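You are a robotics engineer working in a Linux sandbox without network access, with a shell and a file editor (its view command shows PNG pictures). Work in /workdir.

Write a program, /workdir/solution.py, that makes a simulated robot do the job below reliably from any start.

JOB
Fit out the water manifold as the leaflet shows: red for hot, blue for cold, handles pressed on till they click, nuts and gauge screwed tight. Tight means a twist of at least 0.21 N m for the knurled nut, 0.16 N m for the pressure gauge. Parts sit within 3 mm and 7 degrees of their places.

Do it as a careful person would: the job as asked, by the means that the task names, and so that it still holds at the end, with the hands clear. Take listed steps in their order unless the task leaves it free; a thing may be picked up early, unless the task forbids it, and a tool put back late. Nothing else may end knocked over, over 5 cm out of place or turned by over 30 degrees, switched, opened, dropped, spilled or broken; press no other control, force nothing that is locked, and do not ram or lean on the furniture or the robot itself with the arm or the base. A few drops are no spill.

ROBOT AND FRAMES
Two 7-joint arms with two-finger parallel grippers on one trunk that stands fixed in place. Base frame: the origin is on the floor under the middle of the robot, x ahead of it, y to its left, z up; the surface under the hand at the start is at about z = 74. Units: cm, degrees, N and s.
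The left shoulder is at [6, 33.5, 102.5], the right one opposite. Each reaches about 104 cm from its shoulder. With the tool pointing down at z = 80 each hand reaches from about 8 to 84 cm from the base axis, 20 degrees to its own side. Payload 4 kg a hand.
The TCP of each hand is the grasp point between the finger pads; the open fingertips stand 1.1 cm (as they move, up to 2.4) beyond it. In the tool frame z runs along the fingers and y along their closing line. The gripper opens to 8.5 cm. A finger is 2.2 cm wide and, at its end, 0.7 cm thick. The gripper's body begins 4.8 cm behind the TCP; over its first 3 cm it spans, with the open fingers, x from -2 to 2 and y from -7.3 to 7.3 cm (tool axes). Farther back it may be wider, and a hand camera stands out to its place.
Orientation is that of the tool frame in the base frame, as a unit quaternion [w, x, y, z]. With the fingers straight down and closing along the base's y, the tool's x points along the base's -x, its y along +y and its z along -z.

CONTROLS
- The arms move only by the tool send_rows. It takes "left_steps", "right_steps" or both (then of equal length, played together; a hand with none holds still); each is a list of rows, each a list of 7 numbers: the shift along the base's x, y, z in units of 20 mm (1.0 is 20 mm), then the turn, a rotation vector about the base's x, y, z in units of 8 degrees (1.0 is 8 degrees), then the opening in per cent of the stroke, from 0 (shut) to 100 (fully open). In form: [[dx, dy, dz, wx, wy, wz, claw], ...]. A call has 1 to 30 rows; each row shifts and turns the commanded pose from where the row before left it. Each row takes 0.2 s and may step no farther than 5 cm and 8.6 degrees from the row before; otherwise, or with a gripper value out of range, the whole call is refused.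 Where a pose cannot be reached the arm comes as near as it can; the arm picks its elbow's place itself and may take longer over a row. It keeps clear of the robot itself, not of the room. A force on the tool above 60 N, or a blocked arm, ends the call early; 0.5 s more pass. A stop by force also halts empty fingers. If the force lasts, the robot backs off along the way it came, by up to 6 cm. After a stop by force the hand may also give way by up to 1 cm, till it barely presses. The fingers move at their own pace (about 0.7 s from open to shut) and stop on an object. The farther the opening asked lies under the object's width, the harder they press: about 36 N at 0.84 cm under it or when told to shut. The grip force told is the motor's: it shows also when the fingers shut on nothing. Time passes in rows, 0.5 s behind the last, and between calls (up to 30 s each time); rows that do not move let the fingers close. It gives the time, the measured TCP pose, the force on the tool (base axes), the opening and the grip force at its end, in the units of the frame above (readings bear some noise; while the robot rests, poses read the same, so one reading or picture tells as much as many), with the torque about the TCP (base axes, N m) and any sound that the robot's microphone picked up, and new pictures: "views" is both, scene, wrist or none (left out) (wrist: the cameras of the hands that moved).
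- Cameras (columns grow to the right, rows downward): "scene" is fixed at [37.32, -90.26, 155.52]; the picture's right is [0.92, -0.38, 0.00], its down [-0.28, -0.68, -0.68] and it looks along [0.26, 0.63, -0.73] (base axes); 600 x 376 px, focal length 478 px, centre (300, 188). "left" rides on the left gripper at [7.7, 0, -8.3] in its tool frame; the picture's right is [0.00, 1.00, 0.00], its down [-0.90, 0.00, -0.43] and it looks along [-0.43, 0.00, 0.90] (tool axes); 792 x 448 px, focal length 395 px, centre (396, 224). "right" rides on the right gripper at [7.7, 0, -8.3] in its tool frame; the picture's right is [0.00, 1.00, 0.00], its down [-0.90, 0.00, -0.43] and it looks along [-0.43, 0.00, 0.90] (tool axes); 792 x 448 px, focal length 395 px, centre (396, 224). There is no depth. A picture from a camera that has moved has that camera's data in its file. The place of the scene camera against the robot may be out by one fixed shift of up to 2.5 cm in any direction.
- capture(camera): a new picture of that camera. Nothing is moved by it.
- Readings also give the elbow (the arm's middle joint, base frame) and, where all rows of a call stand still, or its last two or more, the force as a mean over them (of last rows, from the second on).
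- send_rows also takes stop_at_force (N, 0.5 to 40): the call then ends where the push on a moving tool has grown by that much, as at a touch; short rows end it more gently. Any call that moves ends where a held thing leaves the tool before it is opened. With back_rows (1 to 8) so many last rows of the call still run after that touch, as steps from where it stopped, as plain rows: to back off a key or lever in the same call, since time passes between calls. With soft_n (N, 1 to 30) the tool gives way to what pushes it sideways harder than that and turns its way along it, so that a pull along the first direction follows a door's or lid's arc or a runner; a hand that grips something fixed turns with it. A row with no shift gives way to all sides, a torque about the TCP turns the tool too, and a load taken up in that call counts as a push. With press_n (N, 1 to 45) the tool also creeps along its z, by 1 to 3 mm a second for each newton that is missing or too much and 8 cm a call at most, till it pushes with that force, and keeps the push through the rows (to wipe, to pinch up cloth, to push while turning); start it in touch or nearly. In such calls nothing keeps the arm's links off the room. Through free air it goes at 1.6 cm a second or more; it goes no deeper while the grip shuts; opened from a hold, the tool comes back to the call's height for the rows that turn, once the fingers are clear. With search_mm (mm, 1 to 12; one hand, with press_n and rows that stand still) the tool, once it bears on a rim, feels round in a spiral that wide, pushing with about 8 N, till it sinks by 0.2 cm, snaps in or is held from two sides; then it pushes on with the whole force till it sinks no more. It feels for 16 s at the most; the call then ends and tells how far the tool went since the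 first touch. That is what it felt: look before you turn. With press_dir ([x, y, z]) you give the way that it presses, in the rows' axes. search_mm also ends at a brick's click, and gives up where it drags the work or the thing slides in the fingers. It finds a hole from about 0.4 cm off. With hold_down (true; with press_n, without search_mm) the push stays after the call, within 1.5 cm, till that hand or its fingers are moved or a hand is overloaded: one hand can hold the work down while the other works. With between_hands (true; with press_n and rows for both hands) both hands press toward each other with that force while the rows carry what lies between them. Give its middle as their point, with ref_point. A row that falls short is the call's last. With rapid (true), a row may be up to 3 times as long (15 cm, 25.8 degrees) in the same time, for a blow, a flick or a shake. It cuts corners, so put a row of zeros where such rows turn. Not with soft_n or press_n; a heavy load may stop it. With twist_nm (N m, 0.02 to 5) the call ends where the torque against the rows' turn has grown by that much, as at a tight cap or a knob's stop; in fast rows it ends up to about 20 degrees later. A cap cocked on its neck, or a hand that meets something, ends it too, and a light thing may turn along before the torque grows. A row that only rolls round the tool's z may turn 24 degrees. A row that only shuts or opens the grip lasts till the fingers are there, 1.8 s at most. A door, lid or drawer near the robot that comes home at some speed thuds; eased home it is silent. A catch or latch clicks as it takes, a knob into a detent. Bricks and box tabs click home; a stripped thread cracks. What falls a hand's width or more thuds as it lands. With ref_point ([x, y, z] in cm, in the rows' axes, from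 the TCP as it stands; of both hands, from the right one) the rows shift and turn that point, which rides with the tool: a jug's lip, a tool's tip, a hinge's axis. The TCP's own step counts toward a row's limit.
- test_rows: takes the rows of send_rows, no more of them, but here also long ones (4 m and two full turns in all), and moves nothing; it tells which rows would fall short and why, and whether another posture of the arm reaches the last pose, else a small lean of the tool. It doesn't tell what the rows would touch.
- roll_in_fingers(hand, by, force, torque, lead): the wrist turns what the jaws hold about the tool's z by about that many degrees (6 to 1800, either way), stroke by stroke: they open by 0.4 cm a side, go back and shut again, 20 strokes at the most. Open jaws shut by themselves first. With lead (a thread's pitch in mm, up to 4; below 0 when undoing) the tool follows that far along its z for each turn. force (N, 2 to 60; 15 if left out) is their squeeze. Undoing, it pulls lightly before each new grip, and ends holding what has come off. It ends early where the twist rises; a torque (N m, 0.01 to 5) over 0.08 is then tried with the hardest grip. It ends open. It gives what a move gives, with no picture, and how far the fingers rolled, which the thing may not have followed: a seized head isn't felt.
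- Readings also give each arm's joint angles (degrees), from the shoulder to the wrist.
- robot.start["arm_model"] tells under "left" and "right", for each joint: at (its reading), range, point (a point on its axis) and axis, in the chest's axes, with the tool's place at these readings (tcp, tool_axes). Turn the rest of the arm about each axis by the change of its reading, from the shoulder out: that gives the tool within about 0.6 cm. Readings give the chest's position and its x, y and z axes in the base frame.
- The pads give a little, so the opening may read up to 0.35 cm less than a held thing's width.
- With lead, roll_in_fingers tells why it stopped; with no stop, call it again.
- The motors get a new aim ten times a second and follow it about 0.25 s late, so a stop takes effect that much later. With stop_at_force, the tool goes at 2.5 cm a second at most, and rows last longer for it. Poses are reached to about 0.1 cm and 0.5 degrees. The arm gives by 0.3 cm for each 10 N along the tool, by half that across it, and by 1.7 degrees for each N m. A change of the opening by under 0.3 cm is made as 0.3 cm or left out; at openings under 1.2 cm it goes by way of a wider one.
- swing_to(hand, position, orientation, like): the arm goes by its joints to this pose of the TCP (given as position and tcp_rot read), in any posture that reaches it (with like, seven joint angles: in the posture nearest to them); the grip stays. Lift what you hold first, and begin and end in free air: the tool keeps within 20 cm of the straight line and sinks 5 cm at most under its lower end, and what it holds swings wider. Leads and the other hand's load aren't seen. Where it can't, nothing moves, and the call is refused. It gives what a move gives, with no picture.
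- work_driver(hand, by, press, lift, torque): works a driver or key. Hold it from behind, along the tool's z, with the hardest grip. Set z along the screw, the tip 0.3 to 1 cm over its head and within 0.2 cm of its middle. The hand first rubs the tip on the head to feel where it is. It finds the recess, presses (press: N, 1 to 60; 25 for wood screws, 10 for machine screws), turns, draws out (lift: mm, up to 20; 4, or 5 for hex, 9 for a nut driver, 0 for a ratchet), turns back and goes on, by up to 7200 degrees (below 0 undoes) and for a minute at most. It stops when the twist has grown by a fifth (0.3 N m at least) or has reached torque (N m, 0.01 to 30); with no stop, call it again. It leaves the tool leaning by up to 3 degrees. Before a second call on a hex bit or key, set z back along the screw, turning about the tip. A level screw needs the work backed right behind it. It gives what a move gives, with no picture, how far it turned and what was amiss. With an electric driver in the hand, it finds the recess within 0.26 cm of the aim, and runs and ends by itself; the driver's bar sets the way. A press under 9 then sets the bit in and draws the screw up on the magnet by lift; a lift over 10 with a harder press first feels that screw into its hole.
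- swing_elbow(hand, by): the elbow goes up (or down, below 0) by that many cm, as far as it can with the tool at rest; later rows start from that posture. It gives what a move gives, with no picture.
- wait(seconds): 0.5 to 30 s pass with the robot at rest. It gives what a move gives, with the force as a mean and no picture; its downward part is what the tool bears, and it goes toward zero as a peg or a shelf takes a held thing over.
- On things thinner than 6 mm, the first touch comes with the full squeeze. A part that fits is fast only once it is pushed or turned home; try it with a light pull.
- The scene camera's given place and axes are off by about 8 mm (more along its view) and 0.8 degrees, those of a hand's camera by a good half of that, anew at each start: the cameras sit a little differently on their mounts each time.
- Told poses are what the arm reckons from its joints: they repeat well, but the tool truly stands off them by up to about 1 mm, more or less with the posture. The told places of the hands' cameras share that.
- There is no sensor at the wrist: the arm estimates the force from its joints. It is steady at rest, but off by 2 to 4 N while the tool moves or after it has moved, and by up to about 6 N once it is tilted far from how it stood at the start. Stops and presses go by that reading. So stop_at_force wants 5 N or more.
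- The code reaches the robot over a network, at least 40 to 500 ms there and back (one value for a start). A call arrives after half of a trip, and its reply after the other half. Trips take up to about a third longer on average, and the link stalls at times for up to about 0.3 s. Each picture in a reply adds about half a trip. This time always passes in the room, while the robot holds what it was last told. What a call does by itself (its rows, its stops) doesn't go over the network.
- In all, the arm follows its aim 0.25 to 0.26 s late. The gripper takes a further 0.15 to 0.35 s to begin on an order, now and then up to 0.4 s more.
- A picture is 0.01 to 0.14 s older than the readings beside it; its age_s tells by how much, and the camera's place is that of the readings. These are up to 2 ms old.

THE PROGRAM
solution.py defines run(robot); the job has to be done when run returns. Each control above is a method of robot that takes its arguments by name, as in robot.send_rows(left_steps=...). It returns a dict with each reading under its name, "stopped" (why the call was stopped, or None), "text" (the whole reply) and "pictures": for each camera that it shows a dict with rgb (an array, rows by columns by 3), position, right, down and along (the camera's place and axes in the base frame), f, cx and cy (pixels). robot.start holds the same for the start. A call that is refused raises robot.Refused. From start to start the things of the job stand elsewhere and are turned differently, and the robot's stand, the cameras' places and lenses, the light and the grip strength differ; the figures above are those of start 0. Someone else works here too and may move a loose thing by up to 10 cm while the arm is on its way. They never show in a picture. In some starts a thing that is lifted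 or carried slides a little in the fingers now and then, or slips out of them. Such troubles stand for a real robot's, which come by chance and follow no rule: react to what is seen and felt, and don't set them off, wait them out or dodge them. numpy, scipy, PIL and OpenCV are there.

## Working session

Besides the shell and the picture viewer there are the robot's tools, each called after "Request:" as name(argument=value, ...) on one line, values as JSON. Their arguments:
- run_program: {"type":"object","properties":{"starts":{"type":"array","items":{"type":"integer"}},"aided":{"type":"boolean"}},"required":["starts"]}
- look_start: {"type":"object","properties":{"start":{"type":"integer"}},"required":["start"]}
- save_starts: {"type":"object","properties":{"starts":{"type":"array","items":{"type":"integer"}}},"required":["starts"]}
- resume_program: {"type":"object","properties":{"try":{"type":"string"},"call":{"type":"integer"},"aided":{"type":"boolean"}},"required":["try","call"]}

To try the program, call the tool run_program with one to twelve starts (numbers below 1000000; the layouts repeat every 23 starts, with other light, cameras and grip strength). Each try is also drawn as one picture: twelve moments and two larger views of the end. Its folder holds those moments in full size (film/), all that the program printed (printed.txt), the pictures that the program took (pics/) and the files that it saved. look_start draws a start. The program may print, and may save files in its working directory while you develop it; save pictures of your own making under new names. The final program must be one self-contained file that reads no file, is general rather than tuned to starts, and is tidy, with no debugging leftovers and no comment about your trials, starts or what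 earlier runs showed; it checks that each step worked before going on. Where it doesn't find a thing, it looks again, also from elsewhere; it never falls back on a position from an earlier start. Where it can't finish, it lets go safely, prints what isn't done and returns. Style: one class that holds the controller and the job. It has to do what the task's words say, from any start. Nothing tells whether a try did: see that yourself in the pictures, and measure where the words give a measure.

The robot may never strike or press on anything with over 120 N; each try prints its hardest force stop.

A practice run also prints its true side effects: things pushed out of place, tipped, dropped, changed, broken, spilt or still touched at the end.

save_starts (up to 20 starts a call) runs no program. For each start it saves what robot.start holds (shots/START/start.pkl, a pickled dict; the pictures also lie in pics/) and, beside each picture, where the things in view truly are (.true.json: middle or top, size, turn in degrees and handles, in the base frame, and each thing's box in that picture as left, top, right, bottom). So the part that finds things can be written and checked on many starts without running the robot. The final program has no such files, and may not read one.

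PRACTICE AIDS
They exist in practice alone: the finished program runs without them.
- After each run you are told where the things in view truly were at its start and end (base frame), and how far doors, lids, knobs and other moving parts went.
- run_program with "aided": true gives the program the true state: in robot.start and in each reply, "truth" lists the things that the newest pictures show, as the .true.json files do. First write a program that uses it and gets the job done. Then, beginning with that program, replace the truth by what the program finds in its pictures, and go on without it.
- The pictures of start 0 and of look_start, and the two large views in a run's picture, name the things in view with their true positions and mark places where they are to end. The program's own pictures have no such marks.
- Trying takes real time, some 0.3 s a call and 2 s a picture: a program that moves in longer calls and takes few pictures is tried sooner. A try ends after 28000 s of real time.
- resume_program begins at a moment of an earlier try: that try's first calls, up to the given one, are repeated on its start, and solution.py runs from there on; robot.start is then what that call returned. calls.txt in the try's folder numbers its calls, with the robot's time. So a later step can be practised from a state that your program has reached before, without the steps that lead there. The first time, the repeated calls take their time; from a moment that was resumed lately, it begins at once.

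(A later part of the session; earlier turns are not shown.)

View /workdir/tmp/z.png

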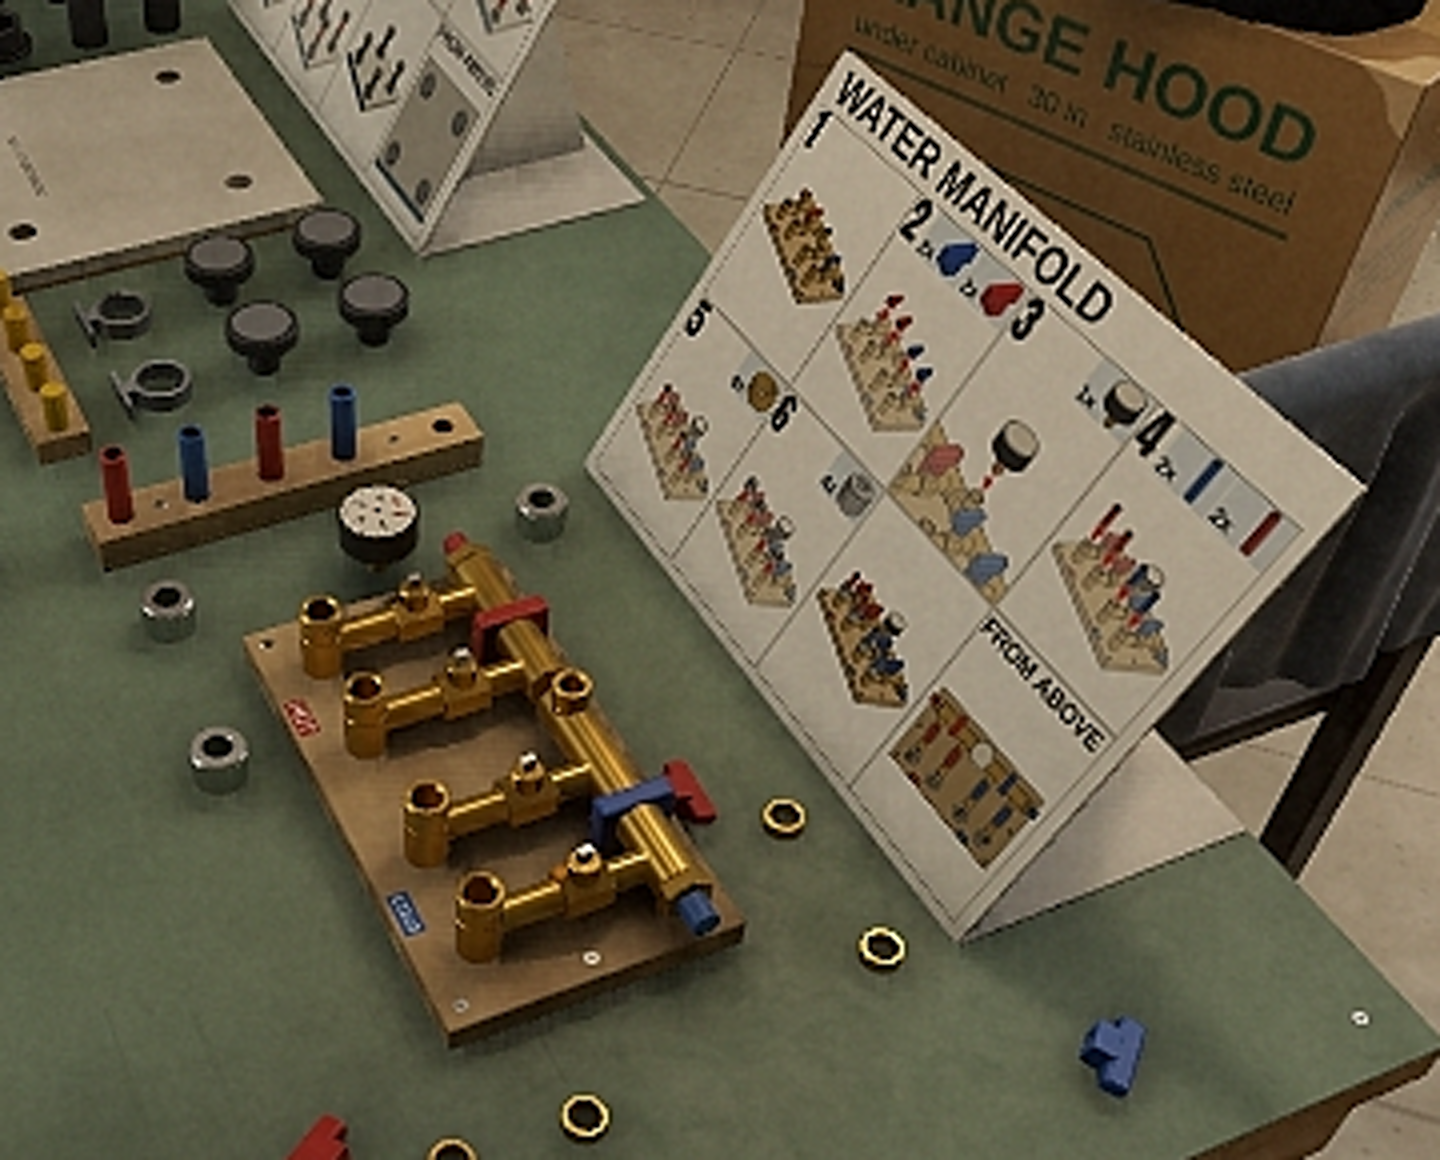

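View /workdir/tmp/m0.png

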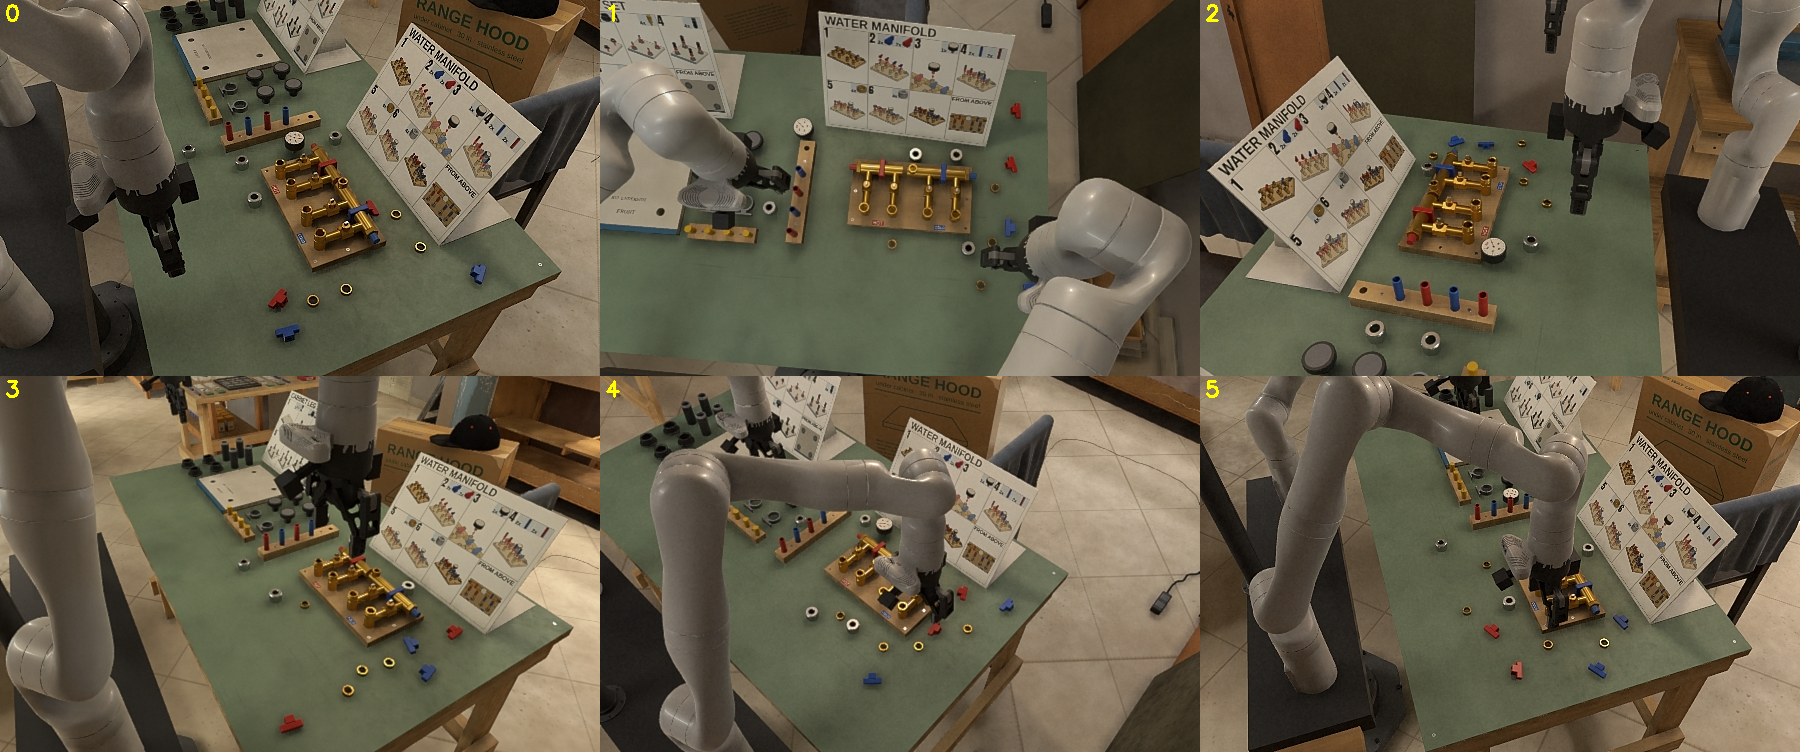

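View /workdir/tmp/m1.png

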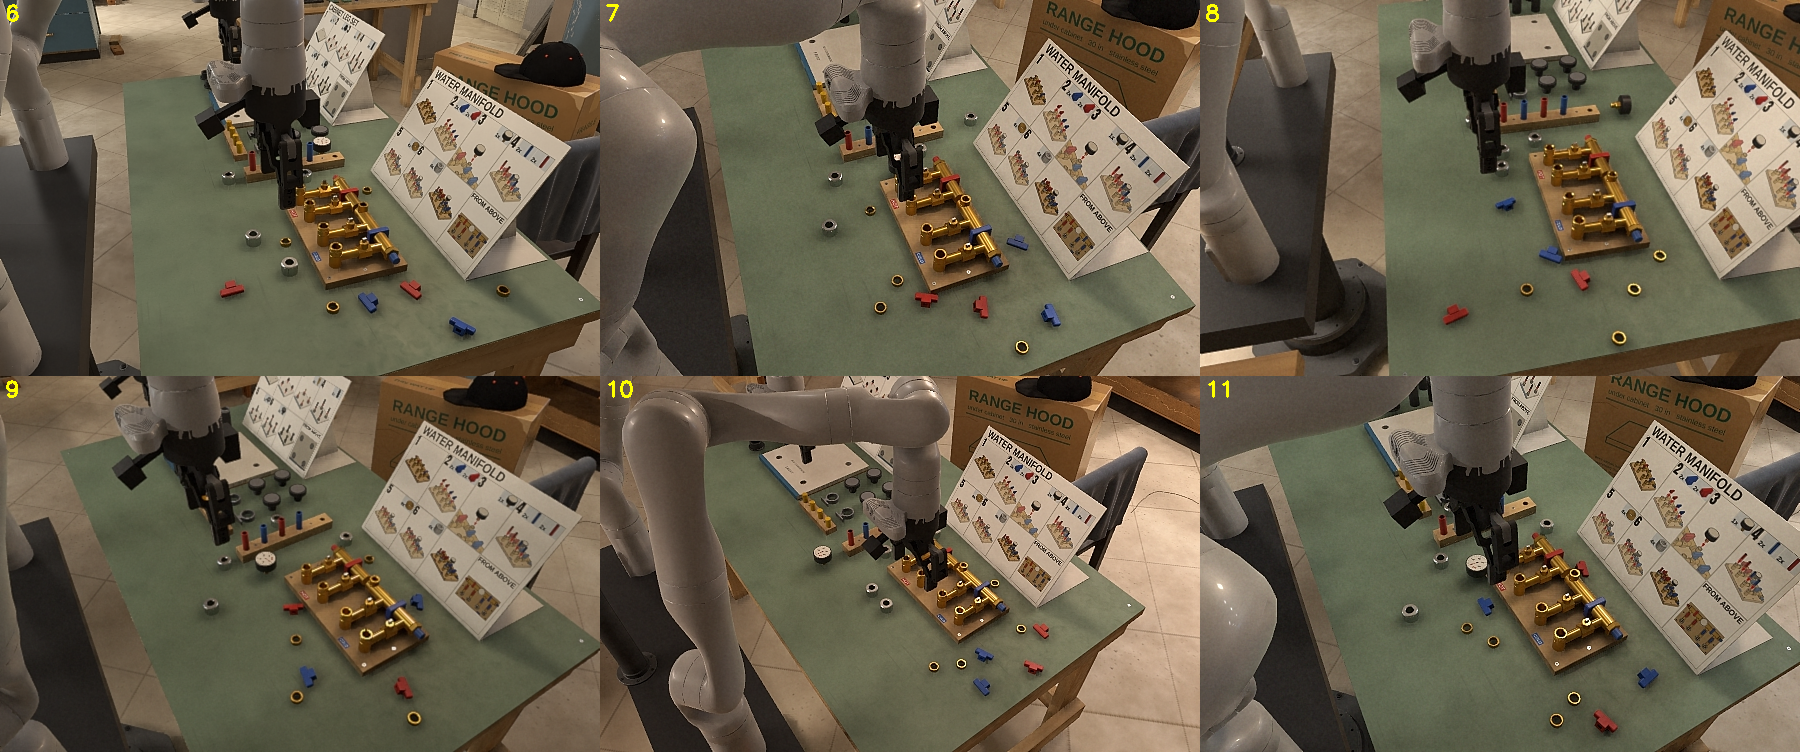

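View /workdir/tmp/m2.png

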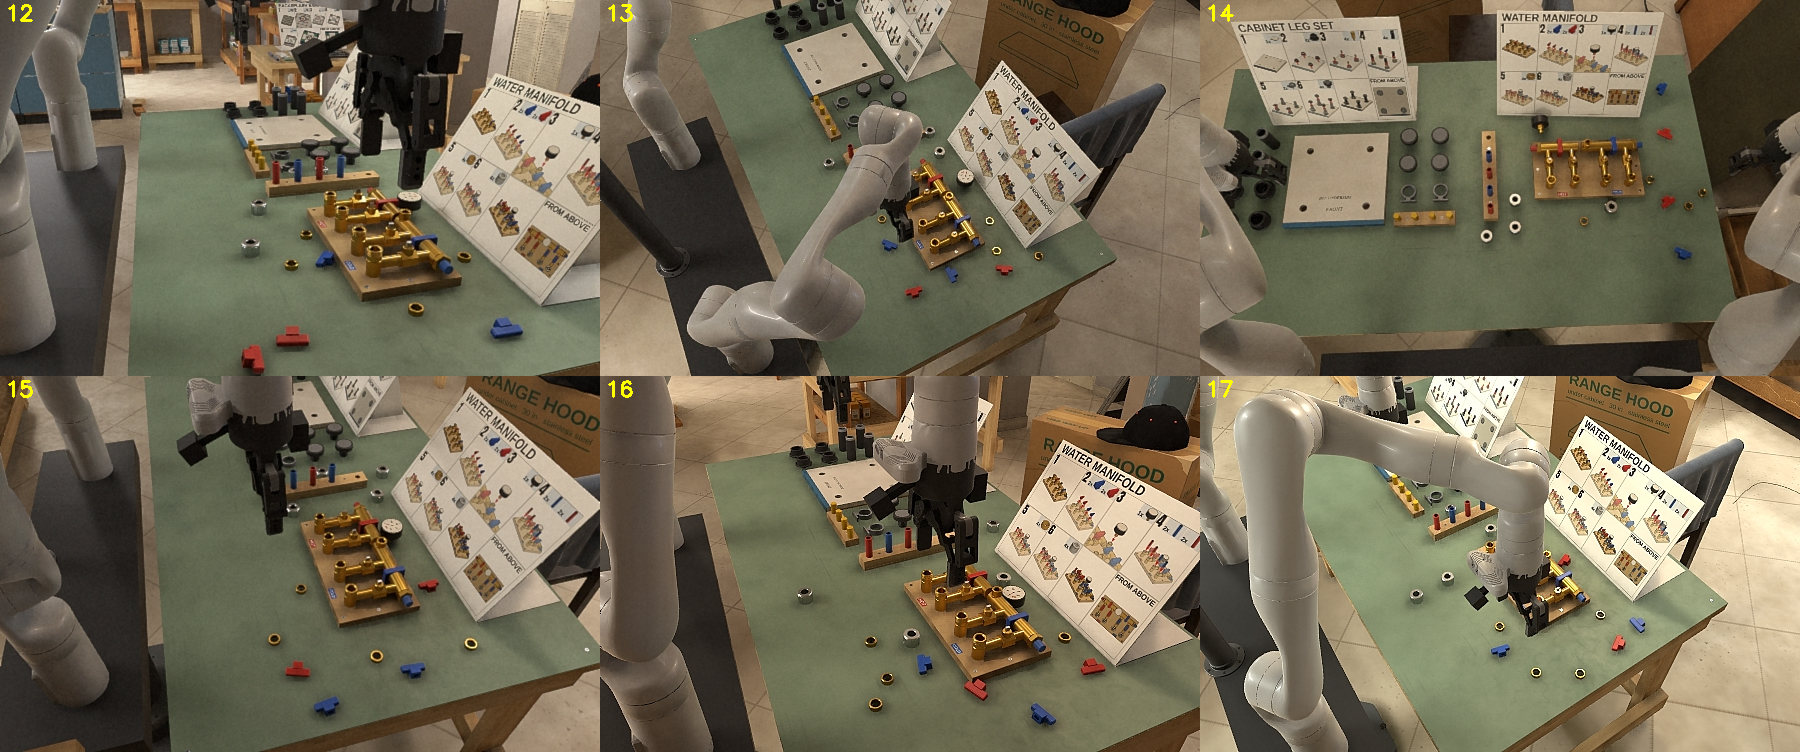

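View /workdir/tmp/m3.png

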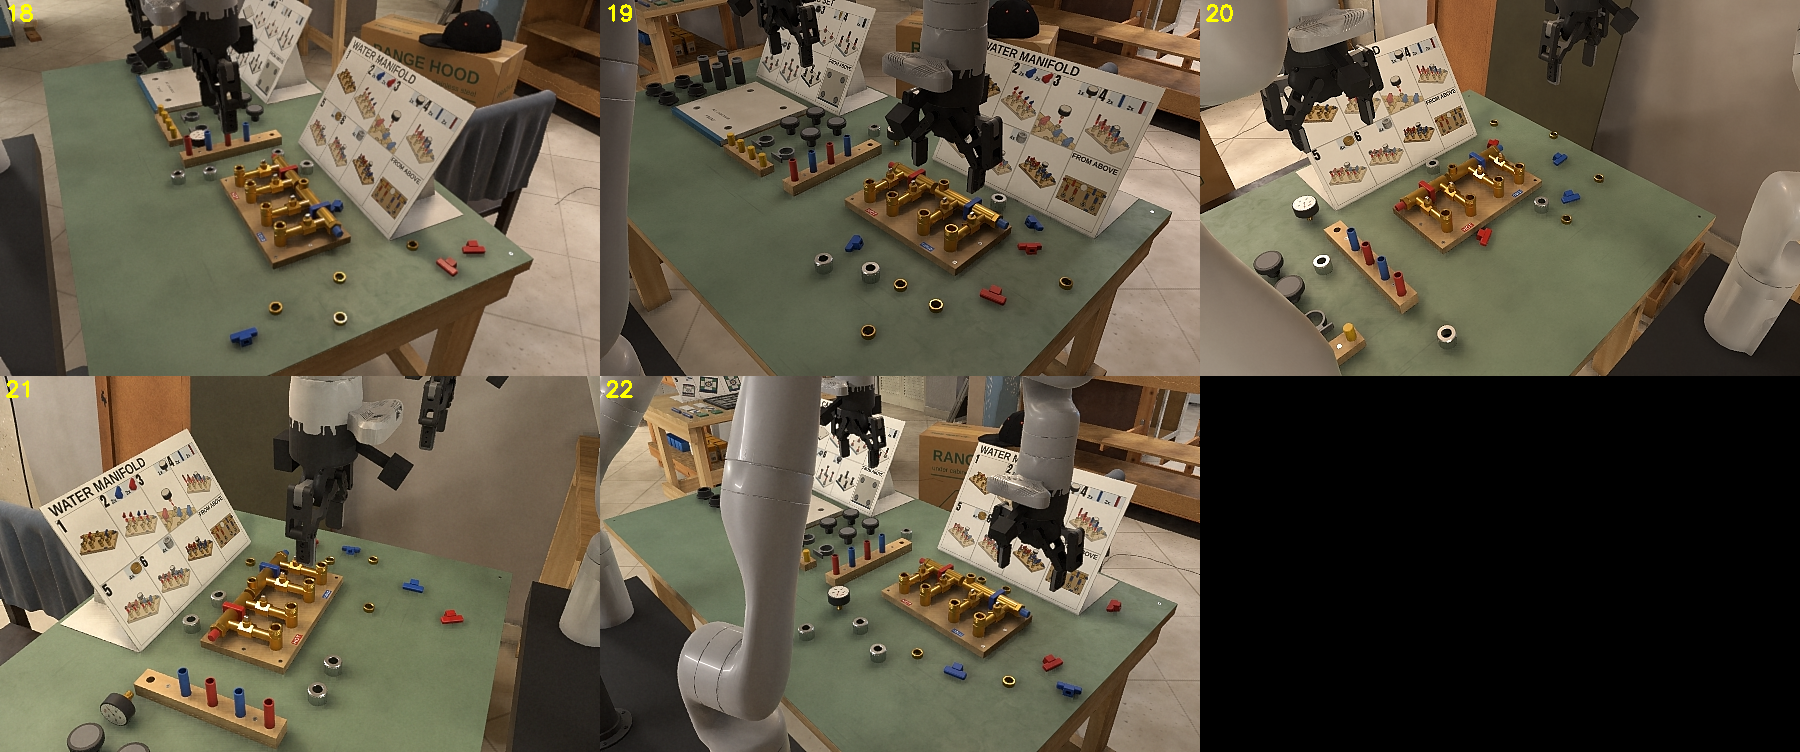

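```bash
cd /workdir; cat > tmp/tr.py <<'E'
import json
for s in range(23):
    seen={}
    for c in ['scene','right','left']:
        d=json.load(open(f'shots/{s}/pics/000_{c}.true.json'))
        for t in d['things']:
            seen[(t['name'],tuple(t['centre']))]=t
    print('---',s,len(seen))
    for k in sorted(seen):
        t=seen[k]
        if 'handle' in k[0]: print('  ',k,t['yaw'],t['tilt'],{a:b for a,b in t.items() if a not in('name','centre','yaw','tilt','box','size','foot_top_z')})
    for n in sorted(set(k[0] for k in seen)):
        if 'handle' not in n: print('  ',n,[(k[1],seen[k]['tilt']) for k in sorted(seen) if k[0]==n])
E
python3 tmp/tr.py
```

```text
--- 0 16
   ('blue valve handle', (49.6, -53.8, 74.8)) 83.0 103 {}
   ('blue valve handle', (89.1, -57.0, 74.8)) -50.0 103 {}
   ('red valve handle', (50.7, -46.9, 74.8)) 122.0 103 {}
   ('red valve handle', (77.5, -33.8, 74.8)) -3.0 103 {}
   blue pipe [((60.5, -1.3, 78.1), 0), ((70.5, -1.3, 78.1), 0)]
   ferrule [((56.4, -49.6, 74.5), 0), ((63.3, -49.9, 74.5), 0), ((81.9, -37.5, 74.5), 0), ((82.1, -47.2, 74.5), 0)]
   knurled nut [((45.0, -0.1, 75.2), 0), ((54.6, -21.7, 75.2), 0), ((55.8, -9.2, 75.2), 0), ((80.4, -10.1, 75.2), 0)]
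   red pipe [((55.5, -1.3, 78.1), 0), ((65.5, -1.3, 78.1), 0)]
--- 1 16
   ('blue valve handle', (42.3, -53.8, 74.8)) 10.0 103 {}
   ('blue valve handle', (56.4, -48.3, 74.8)) 89.0 103 {}
   ('red valve handle', (72.7, -48.3, 74.8)) -72.0 103 {}
   ('red valve handle', (87.9, -49.5, 74.8)) -86.0 103 {}
   blue pipe [((55.5, 3.7, 78.1), 0), ((65.5, 3.7, 78.1), 0)]
   ferrule [((42.1, -41.6, 74.5), 0), ((50.2, -19.8, 74.5), 0), ((52.5, -44.0, 74.5), 0), ((66.3, -44.4, 74.5), 0)]
   knurled nut [((50.4, -38.1, 75.2), 0), ((56.6, 10.9, 75.2), 0), ((73.2, -23.9, 75.2), 0), ((73.8, -34.2, 75.2), 0)]
   red pipe [((50.5, 3.7, 78.1), 0), ((60.5, 3.7, 78.1), 0)]
--- 2 16
   ('blue valve handle', (62.2, -47.8, 74.8)) -75.0 103 {}
   ('blue valve handle', (70.5, -47.8, 74.8)) 133.0 103 {}
   ('red valve handle', (37.0, -42.0, 74.8)) -163.0 103 {}
   ('red valve handle', (49.3, -41.3, 74.8)) 48.0 103 {}
   blue pipe [((55.5, 3.7, 78.1), 0), ((65.5, 3.7, 78.1), 0)]
   ferrule [((43.6, -28.6, 74.5), 0), ((50.0, -35.1, 74.5), 0), ((53.2, -50.8, 74.5), 0), ((74.2, -40.3, 74.5), 0)]
   knurled nut [((45.2, -15.2, 75.2), 0), ((57.7, 10.4, 75.2), 0), ((67.4, 10.3, 75.2), 0), ((73.4, -34.1, 75.2), 0)]
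   red pipe [((50.5, 3.7, 78.1), 0), ((60.5, 3.7, 78.1), 0)]
--- 3 16
   ('blue valve handle', (65.3, -45.3, 74.8)) -72.0 103 {}
   ('blue valve handle', (67.8, -38.2, 74.8)) 160.0 103 {}
   ('red valve handle', (35.1, -41.1, 74.8)) -100.0 103 {}
   ('red valve handle', (78.9, -40.1, 74.8)) -82.0 103 {}
   blue pipe [((60.5, 8.7, 78.1), 0), ((70.5, 8.7, 78.1), 0)]
   ferrule [((48.5, -40.7, 74.5), 0), ((54.0, -38.2, 74.5), 0), ((54.1, -14.8, 74.5), 0), ((60.1, -39.5, 74.5), 0)]
   knurled nut [((47.5, 6.9, 75.2), 0), ((49.0, -8.9, 75.2), 0), ((79.9, -23.5, 75.2), 0), ((80.4, 0.4, 75.2), 0)]
   red pipe [((55.5, 8.7, 78.1), 0), ((65.5, 8.7, 78.1), 0)]
--- 4 16
   ('blue valve handle', (40.2, -40.5, 74.8)) -135.0 103 {}
   ('blue valve handle', (79.2, -52.1, 74.8)) 90.0 103 {}
   ('red valve handle', (60.8, -42.7, 74.8)) 102.0 103 {}
   ('red valve handle', (74.3, -40.7, 74.8)) -63.0 103 {}
   blue pipe [((55.5, 3.7, 78.1), 0), ((65.5, 3.7, 78.1), 0)]
   ferrule [((47.1, -22.2, 74.5), 0), ((48.2, -36.6, 74.5), 0), ((54.2, -42.8, 74.5), 0), ((66.5, -48.6, 74.5), 0)]
   knurled nut [((42.4, -16.7, 75.2), 0), ((46.9, -27.1, 75.2), 0), ((61.7, 10.1, 75.2), 0), ((74.8, -3.8, 75.2), 0)]
   red pipe [((50.5, 3.7, 78.1), 0), ((60.5, 3.7, 78.1), 0)]
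--- 5 16
   ('blue valve handle', (67.5, -51.9, 74.8)) -149.0 103 {}
   ('blue valve handle', (79.1, -41.4, 74.8)) -166.0 103 {}
   ('red valve handle', (47.9, -34.0, 74.8)) -153.0 103 {}
   ('red valve handle', (49.6, -46.3, 74.8)) -19.0 103 {}
   blue pipe [((60.5, 3.7, 78.1), 0), ((70.5, 3.7, 78.1), 0)]
   ferrule [((43.5, -26.2, 74.5), 0), ((53.0, -12.9, 74.5), 0), ((59.1, -42.1, 74.5), 0), ((72.0, -45.9, 74.5), 0)]
   knurled nut [((43.0, -2.4, 75.2), 0), ((54.2, -27.8, 75.2), 0), ((76.3, 11.1, 75.2), 0), ((81.2, -16.9, 75.2), 0)]
   red pipe [((55.5, 3.7, 78.1), 0), ((65.5, 3.7, 78.1), 0)]
--- 6 16
   ('blue valve handle', (65.3, -39.1, 74.8)) -172.0 103 {}
   ('blue valve handle', (77.5, -49.3, 74.8)) 32.0 103 {}
   ('red valve handle', (42.4, -28.4, 74.8)) -87.0 103 {}
   ('red valve handle', (74.2, -38.8, 74.8)) -162.0 103 {}
   blue pipe [((60.5, 8.7, 78.1), 0), ((70.5, 8.7, 78.1), 0)]
   ferrule [((55.8, -18.5, 74.5), 0), ((58.6, -38.3, 74.5), 0), ((80.1, -6.0, 74.5), 0), ((89.9, -44.3, 74.5), 0)]
   knurled nut [((49.3, 8.9, 75.2), 0), ((49.6, -15.9, 75.2), 0), ((54.2, -26.5, 75.2), 0), ((67.7, 3.9, 75.2), 0)]
   red pipe [((55.5, 8.7, 78.1), 0), ((65.5, 8.7, 78.1), 0)]
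--- 7 16
   ('blue valve handle', (73.0, -40.4, 74.8)) -9.0 103 {}
   ('blue valve handle', (75.7, -23.8, 74.8)) -135.0 103 {}
   ('red valve handle', (52.7, -29.5, 74.8)) 62.0 103 {}
   ('red valve handle', (61.7, -34.4, 74.8)) -23.0 103 {}
   blue pipe [((55.5, 13.7, 78.1), 0), ((65.5, 13.7, 78.1), 0)]
   ferrule [((44.1, -28.0, 74.5), 0), ((49.1, -23.7, 74.5), 0), ((49.6, -5.0, 74.5), 0), ((65.0, -44.0, 74.5), 0)]
   knurled nut [((40.0, -7.0, 75.2), 0), ((44.9, 6.3, 75.2), 0), ((66.7, 8.2, 75.2), 0), ((83.5, 14.6, 75.2), 0)]
   red pipe [((50.5, 13.7, 78.1), 0), ((60.5, 13.7, 78.1), 0)]
--- 8 16
   ('blue valve handle', (56.0, -27.5, 74.8)) 107.0 103 {}
   ('blue valve handle', (61.8, -41.9, 74.8)) -127.0 103 {}
   ('red valve handle', (42.1, -51.1, 74.8)) -73.0 103 {}
   ('red valve handle', (65.8, -48.4, 74.8)) -167.0 103 {}
   blue pipe [((65.5, -1.3, 78.1), 0), ((75.5, -1.3, 78.1), 0)]
   ferrule [((55.4, -48.7, 74.5), 0), ((68.3, -60.9, 74.5), 0), ((74.3, -52.4, 74.5), 0), ((81.8, -46.3, 74.5), 0)]
   knurled nut [((53.0, 1.8, 75.2), 0), ((57.0, -16.8, 75.2), 0), ((58.3, -11.0, 75.2), 0), ((66.6, -8.4, 75.2), 0)]
   red pipe [((60.5, -1.3, 78.1), 0), ((70.5, -1.3, 78.1), 0)]
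--- 9 16
   ('blue valve handle', (50.3, -33.3, 74.8)) 168.0 103 {}
   ('blue valve handle', (80.5, -29.8, 74.8)) -38.0 103 {}
   ('red valve handle', (56.2, -17.4, 74.8)) 64.0 103 {}
   ('red valve handle', (63.8, -44.6, 74.8)) -19.0 103 {}
   blue pipe [((60.5, 3.7, 78.1), 0), ((70.5, 3.7, 78.1), 0)]
   ferrule [((46.0, -35.9, 74.5), 0), ((52.6, -24.7, 74.5), 0), ((61.5, -50.2, 74.5), 0), ((79.9, -13.3, 74.5), 0)]
   knurled nut [((41.2, -7.8, 75.2), 0), ((49.3, 3.3, 75.2), 0), ((67.9, 10.7, 75.2), 0), ((79.1, -4.7, 75.2), 0)]
   red pipe [((55.5, 3.7, 78.1), 0), ((65.5, 3.7, 78.1), 0)]
--- 10 16
   ('blue valve handle', (56.0, -50.6, 74.8)) 178.0 103 {}
   ('blue valve handle', (61.5, -44.6, 74.8)) 22.0 103 {}
   ('red valve handle', (68.6, -53.9, 74.8)) 30.0 103 {}
   ('red valve handle', (78.2, -47.7, 74.8)) 178.0 103 {}
   blue pipe [((60.5, 3.7, 78.1), 0), ((70.5, 3.7, 78.1), 0)]
   ferrule [((50.2, -40.2, 74.5), 0), ((55.8, -43.4, 74.5), 0), ((74.2, -44.4, 74.5), 0), ((79.2, -29.7, 74.5), 0)]
   knurled nut [((51.3, -12.8, 75.2), 0), ((51.4, -19.3, 75.2), 0), ((62.2, -3.3, 75.2), 0), ((78.3, -5.3, 75.2), 0)]
   red pipe [((55.5, 3.7, 78.1), 0), ((65.5, 3.7, 78.1), 0)]
--- 11 16
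   ('blue valve handle', (50.3, -18.5, 74.8)) 178.0 103 {}
   ('blue valve handle', (68.7, -46.8, 74.8)) -79.0 103 {}
   ('red valve handle', (56.5, -50.2, 74.8)) 14.0 103 {}
   ('red valve handle', (73.4, -19.5, 74.8)) -23.0 103 {}
   blue pipe [((55.5, 3.7, 78.1), 0), ((65.5, 3.7, 78.1), 0)]
   ferrule [((44.3, -21.6, 74.5), 0), ((47.4, -26.9, 74.5), 0), ((49.6, -46.0, 74.5), 0), ((54.5, -44.1, 74.5), 0)]
   knurled nut [((35.6, -13.3, 75.2), 0), ((46.7, -2.9, 75.2), 0), ((55.8, 11.8, 75.2), 0), ((73.6, -4.6, 75.2), 0)]
   red pipe [((50.5, 3.7, 78.1), 0), ((60.5, 3.7, 78.1), 0)]
--- 12 16
   ('blue valve handle', (52.3, -26.6, 74.8)) 143.0 103 {}
   ('blue valve handle', (70.5, -50.0, 74.8)) -92.0 103 {}
   ('red valve handle', (35.8, -46.9, 74.8)) -2.0 103 {}
   ('red valve handle', (41.7, -44.3, 74.8)) -103.0 103 {}
   blue pipe [((55.5, 3.7, 78.1), 0), ((65.5, 3.7, 78.1), 0)]
   ferrule [((46.2, -26.6, 74.5), 0), ((51.5, -17.2, 74.5), 0), ((60.8, -42.8, 74.5), 0), ((75.8, -31.7, 74.5), 0)]
   knurled nut [((40.4, -20.3, 75.2), 0), ((44.9, -4.7, 75.2), 0), ((56.8, 10.8, 75.2), 0), ((63.4, 10.9, 75.2), 0)]
   red pipe [((50.5, 3.7, 78.1), 0), ((60.5, 3.7, 78.1), 0)]
--- 13 16
   ('blue valve handle', (47.6, -22.1, 74.8)) 37.0 103 {}
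   ('blue valve handle', (58.7, -37.0, 74.8)) 176.0 103 {}
   ('red valve handle', (47.5, -37.0, 74.8)) 79.0 103 {}
   ('red valve handle', (71.3, -42.3, 74.8)) 59.0 103 {}
   blue pipe [((55.5, 8.7, 78.1), 0), ((65.5, 8.7, 78.1), 0)]
   ferrule [((49.6, -13.8, 74.5), 0), ((72.6, -36.6, 74.5), 0), ((75.9, -28.1, 74.5), 0), ((81.8, -43.0, 74.5), 0)]
   knurled nut [((43.8, 10.1, 75.2), 0), ((48.3, -4.7, 75.2), 0), ((75.0, -1.3, 75.2), 0), ((76.2, 7.0, 75.2), 0)]
   red pipe [((50.5, 8.7, 78.1), 0), ((60.5, 8.7, 78.1), 0)]
--- 14 16
   ('blue valve handle', (37.5, -46.2, 74.8)) -27.0 103 {}
   ('blue valve handle', (88.0, -48.7, 74.8)) -121.0 103 {}
   ('red valve handle', (52.2, -44.6, 74.8)) -146.0 103 {}
   ('red valve handle', (72.9, -47.6, 74.8)) 150.0 103 {}
   blue pipe [((55.5, 3.7, 78.1), 0), ((65.5, 3.7, 78.1), 0)]
   ferrule [((47.4, -21.3, 74.5), 0), ((50.6, -50.2, 74.5), 0), ((54.3, -54.8, 74.5), 0), ((58.6, -41.0, 74.5), 0)]
   knurled nut [((43.9, 5.0, 75.2), 0), ((46.1, -2.6, 75.2), 0), ((50.8, -28.9, 75.2), 0), ((53.8, -3.0, 75.2), 0)]
   red pipe [((50.5, 3.7, 78.1), 0), ((60.5, 3.7, 78.1), 0)]
--- 15 16
   ('blue valve handle', (47.0, -48.8, 74.8)) 96.0 103 {}
   ('blue valve handle', (64.1, -46.1, 74.8)) 84.0 103 {}
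   ('red valve handle', (43.9, -40.5, 74.8)) -109.0 103 {}
   ('red valve handle', (75.4, -28.5, 74.8)) 93.0 103 {}
   blue pipe [((55.5, 8.7, 78.1), 0), ((65.5, 8.7, 78.1), 0)]
   ferrule [((41.2, -33.1, 74.5), 0), ((49.3, -22.3, 74.5), 0), ((58.6, -41.6, 74.5), 0), ((76.7, -43.7, 74.5), 0)]
   knurled nut [((53.6, 1.8, 75.2), 0), ((64.5, 14.0, 75.2), 0), ((75.4, 1.6, 75.2), 0), ((80.3, 10.7, 75.2), 0)]
   red pipe [((50.5, 8.7, 78.1), 0), ((60.5, 8.7, 78.1), 0)]
--- 16 16
   ('blue valve handle', (48.2, -31.2, 74.8)) 160.0 103 {}
   ('blue valve handle', (60.8, -49.3, 74.8)) 13.0 103 {}
   ('red valve handle', (54.1, -40.3, 74.8)) -159.0 103 {}
   ('red valve handle', (75.7, -44.1, 74.8)) -100.0 103 {}
   blue pipe [((55.5, 3.7, 78.1), 0), ((65.5, 3.7, 78.1), 0)]
   ferrule [((36.6, -36.3, 74.5), 0), ((40.6, -31.7, 74.5), 0), ((41.3, -21.7, 74.5), 0), ((76.3, -35.7, 74.5), 0)]
   knurled nut [((33.1, -3.3, 75.2), 0), ((48.6, -24.5, 75.2), 0), ((75.1, -15.7, 75.2), 0), ((85.8, 5.7, 75.2), 0)]
   red pipe [((50.5, 3.7, 78.1), 0), ((60.5, 3.7, 78.1), 0)]
--- 17 16
   ('blue valve handle', (49.0, -33.3, 74.8)) 76.0 103 {}
   ('blue valve handle', (81.3, -45.5, 74.8)) 176.0 103 {}
   ('red valve handle', (73.5, -47.1, 74.8)) 119.0 103 {}
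   ('red valve handle', (79.1, -19.4, 74.8)) 112.0 103 {}
   blue pipe [((60.5, 8.7, 78.1), 0), ((70.5, 8.7, 78.1), 0)]
   ferrule [((52.5, -42.4, 74.5), 0), ((52.5, -27.4, 74.5), 0), ((60.7, -48.2, 74.5), 0), ((75.3, -38.2, 74.5), 0)]
   knurled nut [((39.8, -8.5, 75.2), 0), ((49.2, -7.8, 75.2), 0), ((63.0, 14.5, 75.2), 0), ((68.3, 0.9, 75.2), 0)]
   red pipe [((55.5, 8.7, 78.1), 0), ((65.5, 8.7, 78.1), 0)]
--- 18 16
   ('blue valve handle', (43.7, -40.6, 74.8)) 84.0 103 {}
   ('blue valve handle', (73.7, -18.1, 74.8)) 125.0 103 {}
   ('red valve handle', (83.7, -42.7, 74.8)) -172.0 103 {}
   ('red valve handle', (91.2, -41.0, 74.8)) -115.0 103 {}
   blue pipe [((55.5, 13.7, 78.1), 0), ((65.5, 13.7, 78.1), 0)]
   ferrule [((50.6, -37.4, 74.5), 0), ((59.3, -44.1, 74.5), 0), ((63.9, -36.2, 74.5), 0), ((81.1, -35.1, 74.5), 0)]
   knurled nut [((45.8, 7.2, 75.2), 0), ((53.0, 5.5, 75.2), 0), ((70.6, 5.7, 75.2), 0), ((74.6, -2.2, 75.2), 0)]
   red pipe [((50.5, 13.7, 78.1), 0), ((60.5, 13.7, 78.1), 0)]
--- 19 16
   ('blue valve handle', (52.0, -20.0, 74.8)) 115.0 103 {}
   ('blue valve handle', (81.0, -40.1, 74.8)) -29.0 103 {}
   ('red valve handle', (59.7, -46.4, 74.8)) -166.0 103 {}
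   ('red valve handle', (74.1, -44.0, 74.8)) 46.0 103 {}
   blue pipe [((60.5, 3.7, 78.1), 0), ((70.5, 3.7, 78.1), 0)]
   ferrule [((39.7, -37.3, 74.5), 0), ((50.3, -33.7, 74.5), 0), ((51.1, -41.1, 74.5), 0), ((70.7, -53.4, 74.5), 0)]
   knurled nut [((44.1, -20.6, 75.2), 0), ((48.4, -28.3, 75.2), 0), ((81.4, -31.5, 75.2), 0), ((84.9, 10.4, 75.2), 0)]
   red pipe [((55.5, 3.7, 78.1), 0), ((65.5, 3.7, 78.1), 0)]
--- 20 16
   ('blue valve handle', (46.6, -39.4, 74.8)) 157.0 103 {}
   ('blue valve handle', (57.4, -48.8, 74.8)) -177.0 103 {}
   ('red valve handle', (51.5, -17.2, 74.8)) -151.0 103 {}
   ('red valve handle', (73.3, -41.3, 74.8)) -149.0 103 {}
   blue pipe [((55.5, 3.7, 78.1), 0), ((65.5, 3.7, 78.1), 0)]
   ferrule [((42.6, -33.3, 74.5), 0), ((45.9, -49.7, 74.5), 0), ((65.2, -56.2, 74.5), 0), ((80.7, -49.2, 74.5), 0)]
   knurled nut [((38.8, 3.2, 75.2), 0), ((49.0, -32.5, 75.2), 0), ((67.5, 10.0, 75.2), 0), ((76.5, -24.2, 75.2), 0)]
   red pipe [((50.5, 3.7, 78.1), 0), ((60.5, 3.7, 78.1), 0)]
--- 21 16
   ('blue valve handle', (39.5, -32.7, 74.8)) 93.0 103 {}
   ('blue valve handle', (56.6, -40.8, 74.8)) -78.0 103 {}
   ('red valve handle', (30.3, -25.5, 74.8)) 122.0 103 {}
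   ('red valve handle', (66.2, -39.2, 74.8)) -39.0 103 {}
   blue pipe [((55.5, 13.7, 78.1), 0), ((65.5, 13.7, 78.1), 0)]
   ferrule [((46.1, -21.9, 74.5), 0), ((50.5, -39.0, 74.5), 0), ((59.5, -34.7, 74.5), 0), ((75.8, -26.6, 74.5), 0)]
   knurled nut [((46.7, -3.1, 75.2), 0), ((46.7, 4.0, 75.2), 0), ((74.6, -11.1, 75.2), 0), ((75.3, -2.2, 75.2), 0)]
   red pipe [((50.5, 13.7, 78.1), 0), ((60.5, 13.7, 78.1), 0)]
--- 22 16
   ('blue valve handle', (47.0, -32.5, 74.8)) -164.0 103 {}
   ('blue valve handle', (57.9, -49.8, 74.8)) 22.0 103 {}
   ('red valve handle', (61.8, -43.7, 74.8)) -104.0 103 {}
   ('red valve handle', (88.2, -43.7, 74.8)) 101.0 103 {}
   blue pipe [((55.5, 8.7, 78.1), 0), ((65.5, 8.7, 78.1), 0)]
   ferrule [((45.4, -23.8, 74.5), 0), ((51.9, -41.0, 74.5), 0), ((75.6, -16.0, 74.5), 0), ((76.5, -22.7, 74.5), 0)]
   knurled nut [((33.1, -3.4, 75.2), 0), ((39.5, -18.7, 75.2), 0), ((42.5, -9.7, 75.2), 0), ((78.7, 13.2, 75.2), 0)]
   red pipe [((50.5, 8.7, 78.1), 0), ((60.5, 8.7, 78.1), 0)]
```

```bash
cd /workdir; mkdir -p dev; cat > dev/base.py <<'E'
import numpy as np, cv2, pickle, time
from scipy.spatial.transform import Rotation as Rot

def rz(a): return Rot.from_euler('z',a,degrees=True).as_matrix()
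def ry(a): return Rot.from_euler('y',a,degrees=True).as_matrix()
def rx(a): return Rot.from_euler('x',a,degrees=True).as_matrix()
DOWN=np.diag([-1.,1,-1])
def tool(yaw=0,pitch=0):
    # pitch>0: fingers point forward (away from the camera side)
    return rz(yaw)@ry(-pitch)@DOWN
class B:
    def __init__(s,robot):
        s.r=robot; s.last=robot.start; s.grip={'left':100,'right':100}; s.n=0; s.log=[]
    def pose(s,h):
        q=s.last[h+'_tcp_rot']
        return np.array(s.last[h+'_position'],float),Rot.from_quat([q[1],q[2],q[3],q[0]]).as_matrix()
    def rows(s,h,p,R,g,step=4.5,turn=8):
        p0,R0=s.pose(h)
        d=np.array(p,float)-p0; w=Rot.from_matrix(R@R0.T).as_rotvec(degrees=True)
        n=max(1,int(np.ceil(max(np.linalg.norm(d)/step,np.linalg.norm(w)/turn))))
        return [[*(d/n/2).tolist(),*(w/n/8).tolist(),float(g)]]*n
    def move(s,h,p,R=None,g=None,step=4.5,turn=8,**kw):
        if R is None: R=s.pose(h)[1]
        if g is not None: s.grip[h]=g
        rows=s.rows(h,p,R,s.grip[h],step,turn)
        while rows:
            s.last=s.r.send_rows(**{h+'_steps':rows[:30]},**kw); rows=rows[30:]
            if s.last['stopped']: print('STOP',s.last['stopped']); break
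        pp,RR=s.pose(h)
        print('move',h,np.round(p,2),'err',np.round(pp-p,2),np.round(Rot.from_matrix(RR@R.T).as_rotvec(degrees=True),2),'t',s.last['time'],'F',s.last[h+'_force'],'w',s.last[h+'_grip_width'],'J',s.last[h+'_joint angles'])
        return s.last
    def setgrip(s,h,g,n=1):
        s.grip[h]=g
        s.last=s.r.send_rows(**{h+'_steps':[[0,0,0,0,0,0,float(g)]]*n})
        print('grip',g,'w',s.last[h+'_grip_width'],s.last[h+'_finger_force'],'t',s.last['time'])
    def snap(s,h,name=''):
        r=s.r.capture(camera=h); 
        pic=dict(r['pictures'][h]); 
        if h+'_position' in r: s.last=r
        if h!='scene': pic['tcp'],pic['R']=s.pose(h); pic['w']=s.last[h+'_grip_width']
        pic['name']=name; pic['hand']=h; pic['truth']=r.get('truth')
        s.log.append(pic); return pic
    def save(s): pickle.dump(s.log,open('log.pkl','wb'))
E
cat > dev/e1.py <<'E'
def run(robot):
    b=B(robot); h='right'
    try:
        b.move(h,[55,-28,103],tool(0,0)); b.snap(h)
        print(robot.capture(camera='scene').keys())
        b.move(h,[66,-28,96],tool(0,0)); b.snap(h)
        b.move(h,[66,-28,88],tool(0,0)); b.snap(h)
        b.move(h,[66,-28,96],tool(0,-25)); b.snap(h)
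        b.move(h,[74,-28,96],tool(0,35)); b.snap(h)
        b.move(h,[80,-38,90],tool(0,35)); b.snap(h)
        b.move(h,[80,-28,92],tool(0,35)); b.snap(h)
        b.move(h,[80,-20,92],tool(0,35)); b.snap(h)
        b.move(h,[62,-34,86],tool(0,20)); b.snap(h)
        b.move(h,[66,-42,86],tool(90,20)); b.snap(h)
        b.move(h,[50,-50,86],tool(0,0)); b.snap(h)
        b.move(h,[50,-47,78.5],tool(0,0)); b.snap(h)
        b.move(h,[50,-47,78.5],tool(90,0)); b.snap(h)
        b.move(h,[50,-47,78.5],tool(-90,0)); b.snap(h)
        b.move(h,[54,-22,90],tool(0,0))
        b.move(h,[53,-22,80],tool(0,0)); b.snap(h)
        b.move(h,[60,-10,90],tool(0,0)); b.snap(h)
    finally: b.save()
E
cat dev/base.py dev/e1.py > solution.py
```

```text
(no output)
```

Request:
run_program(starts=[0], aided=true)

```text
start 0: the program ran to its end; ended at 45 s after 34 calls; force stops 0; side effects: none; picture: runs/003_start0/film.png
truly, at the start (base frame, cm): red pipe middle [55.5, -1.3, 78.1], turned -90.0 degrees; ferrule middle [63.3, -49.9, 74.5], turned -122.0 degrees; red pipe middle [65.5, -1.3, 78.1], turned -90.0 degrees; ferrule middle [82.1, -47.2, 74.5], turned 101.0 degrees; blue pipe middle [70.5, -1.3, 78.1], turned -90.0 degrees; ferrule middle [81.9, -37.5, 74.5], turned 114.0 degrees; blue pipe middle [60.5, -1.3, 78.1], turned -90.0 degrees; ferrule middle [56.4, -49.6, 74.5], turned -40.0 degrees; knurled nut middle [45.0, -0.1, 75.2], turned -54.0 degrees; red valve handle middle [50.7, -46.9, 74.8], turned 122.0 degrees; knurled nut middle [80.4, -10.1, 75.2], turned -111.0 degrees; red valve handle middle [77.5, -33.8, 74.8], turned -3.0 degrees; knurled nut middle [54.6, -21.7, 75.2], turned -166.0 degrees; blue valve handle middle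 [89.1, -57.0, 74.8], turned -50.0 degrees; knurled nut middle [55.8, -9.2, 75.2], turned -121.0 degrees; blue valve handle middle [49.6, -53.8, 74.8], turned 83.0 degrees
truly, at the end (base frame, cm): red pipe middle [55.5, -1.3, 78.1], turned -90.0 degrees; ferrule middle [63.3, -49.9, 74.5], turned -122.0 degrees; red pipe middle [65.5, -1.3, 78.1], turned -90.0 degrees; ferrule middle [82.1, -47.2, 74.5], turned 101.0 degrees; blue pipe middle [70.5, -1.3, 78.1], turned -90.0 degrees; ferrule middle [81.9, -37.5, 74.5], turned 114.0 degrees; blue pipe middle [60.5, -1.3, 78.1], turned -90.0 degrees; ferrule middle [56.4, -49.6, 74.5], turned -40.0 degrees; knurled nut middle [45.0, -0.1, 75.2], turned -54.0 degrees; red valve handle middle [50.7, -46.9, 74.8], turned 122.0 degrees; knurled nut middle [80.4, -10.1, 75.2], turned -111.0 degrees; red valve handle middle [77.5, -33.8, 74.8], turned -3.0 degrees; knurled nut middle [54.6, -21.7, 75.2], turned -166.0 degrees; blue valve handle middle [89.1, -57.0, 74.8], turned -50.0 degrees; knurled nut middle [55.8, -9.2, 75.2], turned -121.0 degrees; blue valve handle middle [49.6, -53.8, 74.8], turned 83.0 degrees
2.2, 79.4, -175.5]
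dict_keys(['stopped', 'text', 'taken', 'truth', 'pictures'])
move right [ 66 -28  96] err [-0.02 -0.02  0.07] [ 0.    0.23 -0.11] t 4.7 F [-3.1, -0.8, 1.1] w 8.52 J [15.6, 45.2, 25.7, 56.8, -18.1, 81.5, -174.2]
move right [ 66 -28  88] err [ 0.03  0.1  -0.06] [ 0.   -0.23  0.34] t 6.8 F [-0.6, -1.3, 1.1] w 8.52 J [16.4, 48.8, 24.9, 65.5, -19.7, 69.5, -171.9]
move right [ 66 -28  96] err [-0.13 -0.02 -2.23] [ 0.09 -7.05 -0.14] t 9.1 F [-0.1, -0.3, 2.4] w 8.52 J [10.9, 67.0, 49.1, 19.7, -43.6, 117.4, -175.6]
move right [ 74 -28  96] err [-0.06 -0.05  0.04] [-0.07 -0.02  0.22] t 11.7 F [-1.3, -2.1, 2.0] w 8.52 J [38.7, 44.2, 59.5, 88.4, -63.2, 41.1, -138.6]
move right [ 80 -38  90] err [0.05 0.09 0.08] [-0.29  0.09 -0.21] t 14.0 F [-1.2, -2.1, 2.6] w 8.52 J [20.6, 53.0, 51.0, 78.1, -70.3, 41.9, -129.0]
move right [ 80 -28  92] err [-0.03 -0.15 -0.1 ] [-0.29  0.09 -0.21] t 15.7 F [0.3, -0.6, 1.6] w 8.52 J [32.3, 53.2, 56.0, 77.2, -65.5, 42.1, -142.3]
move right [ 80 -20  92] err [-0.02  0.05  0.03] [ 0.29 -0.17  0.21] t 17.0 F [-0.4, -3.2, 1.2] w 8.52 J [39.9, 55.3, 58.2, 74.2, -62.2, 42.3, -153.2]
move right [ 62 -34  86] err [-0.02  0.09 -0.05] [ 0.34 -0.15  0.06] t 19.4 F [0.6, 0.6, 2.3] w 8.52 J [32.8, 43.4, 54.9, 103.4, -61.9, 42.7, -127.4]
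move right [ 66 -42  86] err [0.11 0.02 0.  ] [-0.22 -0.27  0.12] t 22.9 F [-0.2, -0.7, 1.7] w 8.52 J [-4.9, 56.2, 31.5, 59.3, -44.0, 82.4, -52.6]
move right [ 50 -50  86] err [ 0.   -0.04  0.01] [ 0.11  0.11 -0.34] t 26.3 F [1.5, 0.8, 1.3] w 8.52 J [15.6, 47.0, 63.1, 98.4, -46.1, 64.9, -118.7]
move right [ 50.  -47.   78.5] err [ 0.04  0.01 -0.05] [ 0.11 -0.11  0.34] t 27.8 F [-1.3, -0.7, -1.1] w 8.52 J [16.5, 52.4, 56.8, 104.1, -53.9, 55.3, -115.3]
move right [ 50.  -47.   78.5] err [ 0.07 -0.04 -0.06] [ 0.08 -0.08 -0.4 ] t 31.2 F [0.8, -0.7, 2.2] w 8.52 J [5.2, 44.4, 35.8, 103.5, -36.2, 44.1, -40.5]
move right [ 50.  -47.   78.5] err [-0.01 -0.02 -0.12] [-0.    0.16 14.54] t 37.9 F [-1.6, -1.8, 2.4] w 8.52 J [24.9, 87.1, 102.1, 104.2, -84.1, 101.0, -175.3]
move right [ 54 -22  90] err [-0.04 -0.02  0.04] [-0.11 -0.11 -0.34] t 41.0 F [-0.6, -1.7, 0.8] w 8.52 J [54.0, 70.0, 100.9, 91.7, -69.4, 99.5, -138.9]
move right [ 53 -22  80] err [-0.01  0.04 -0.05] [0.23 0.46 0.11] t 42.3 F [-0.8, -1.5, 3.3] w 8.52 J [54.7, 78.7, 94.5, 99.1, -78.0, 93.0, -134.8]
move right [ 60 -10  90] err [0.07 0.02 0.09] [-0.34  0.    0.  ] t 44.1 F [-1.1, -0.7, 0.1] w 8.52 J [54.2, 72.3, 97.2, 68.5, -75.6, 102.7, -162.9]
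```

```bash
cd /workdir; ls runs/003_start0 runs/003_start0/pics; head -20 runs/003_start0/calls.txt
```

```text
runs/003_start0:
calls.txt
film
film.png
log.pkl
pics
printed.txt
solution.py

runs/003_start0/pics:
000_left.json
000_left.png
000_right.json
000_right.png
000_scene.json
000_scene.png
002_right.json
002_right.png
003_scene.json
003_scene.png
005_right.json
005_right.png
007_right.json
007_right.png
010_right.json
010_right.png
012_right.json
012_right.png
014_right.json
014_right.png
017_right.json
017_right.png
019_right.json
019_right.png
022_right.json
022_right.png
024_right.json
024_right.png
027_right.json
027_right.png
029_right.json
029_right.png
031_right.json
031_right.png
035_right.json
035_right.png
038_right.json
038_right.png
041_right.json
041_right.png
1 2.8 s send_rows
2 3.0 s capture
3 3.3 s capture
4 4.7 s send_rows
5 4.8 s capture
6 6.8 s send_rows
7 7.0 s capture
8 9.1 s send_rows
9 9.3 s capture
10 11.7 s send_rows
11 11.8 s capture
12 14.0 s send_rows
13 14.3 s capture
14 15.7 s send_rows
15 15.9 s capture
16 17.0 s send_rows
17 17.2 s capture
18 19.4 s send_rows
19 19.6 s capture
20 22.9 s send_rows
```

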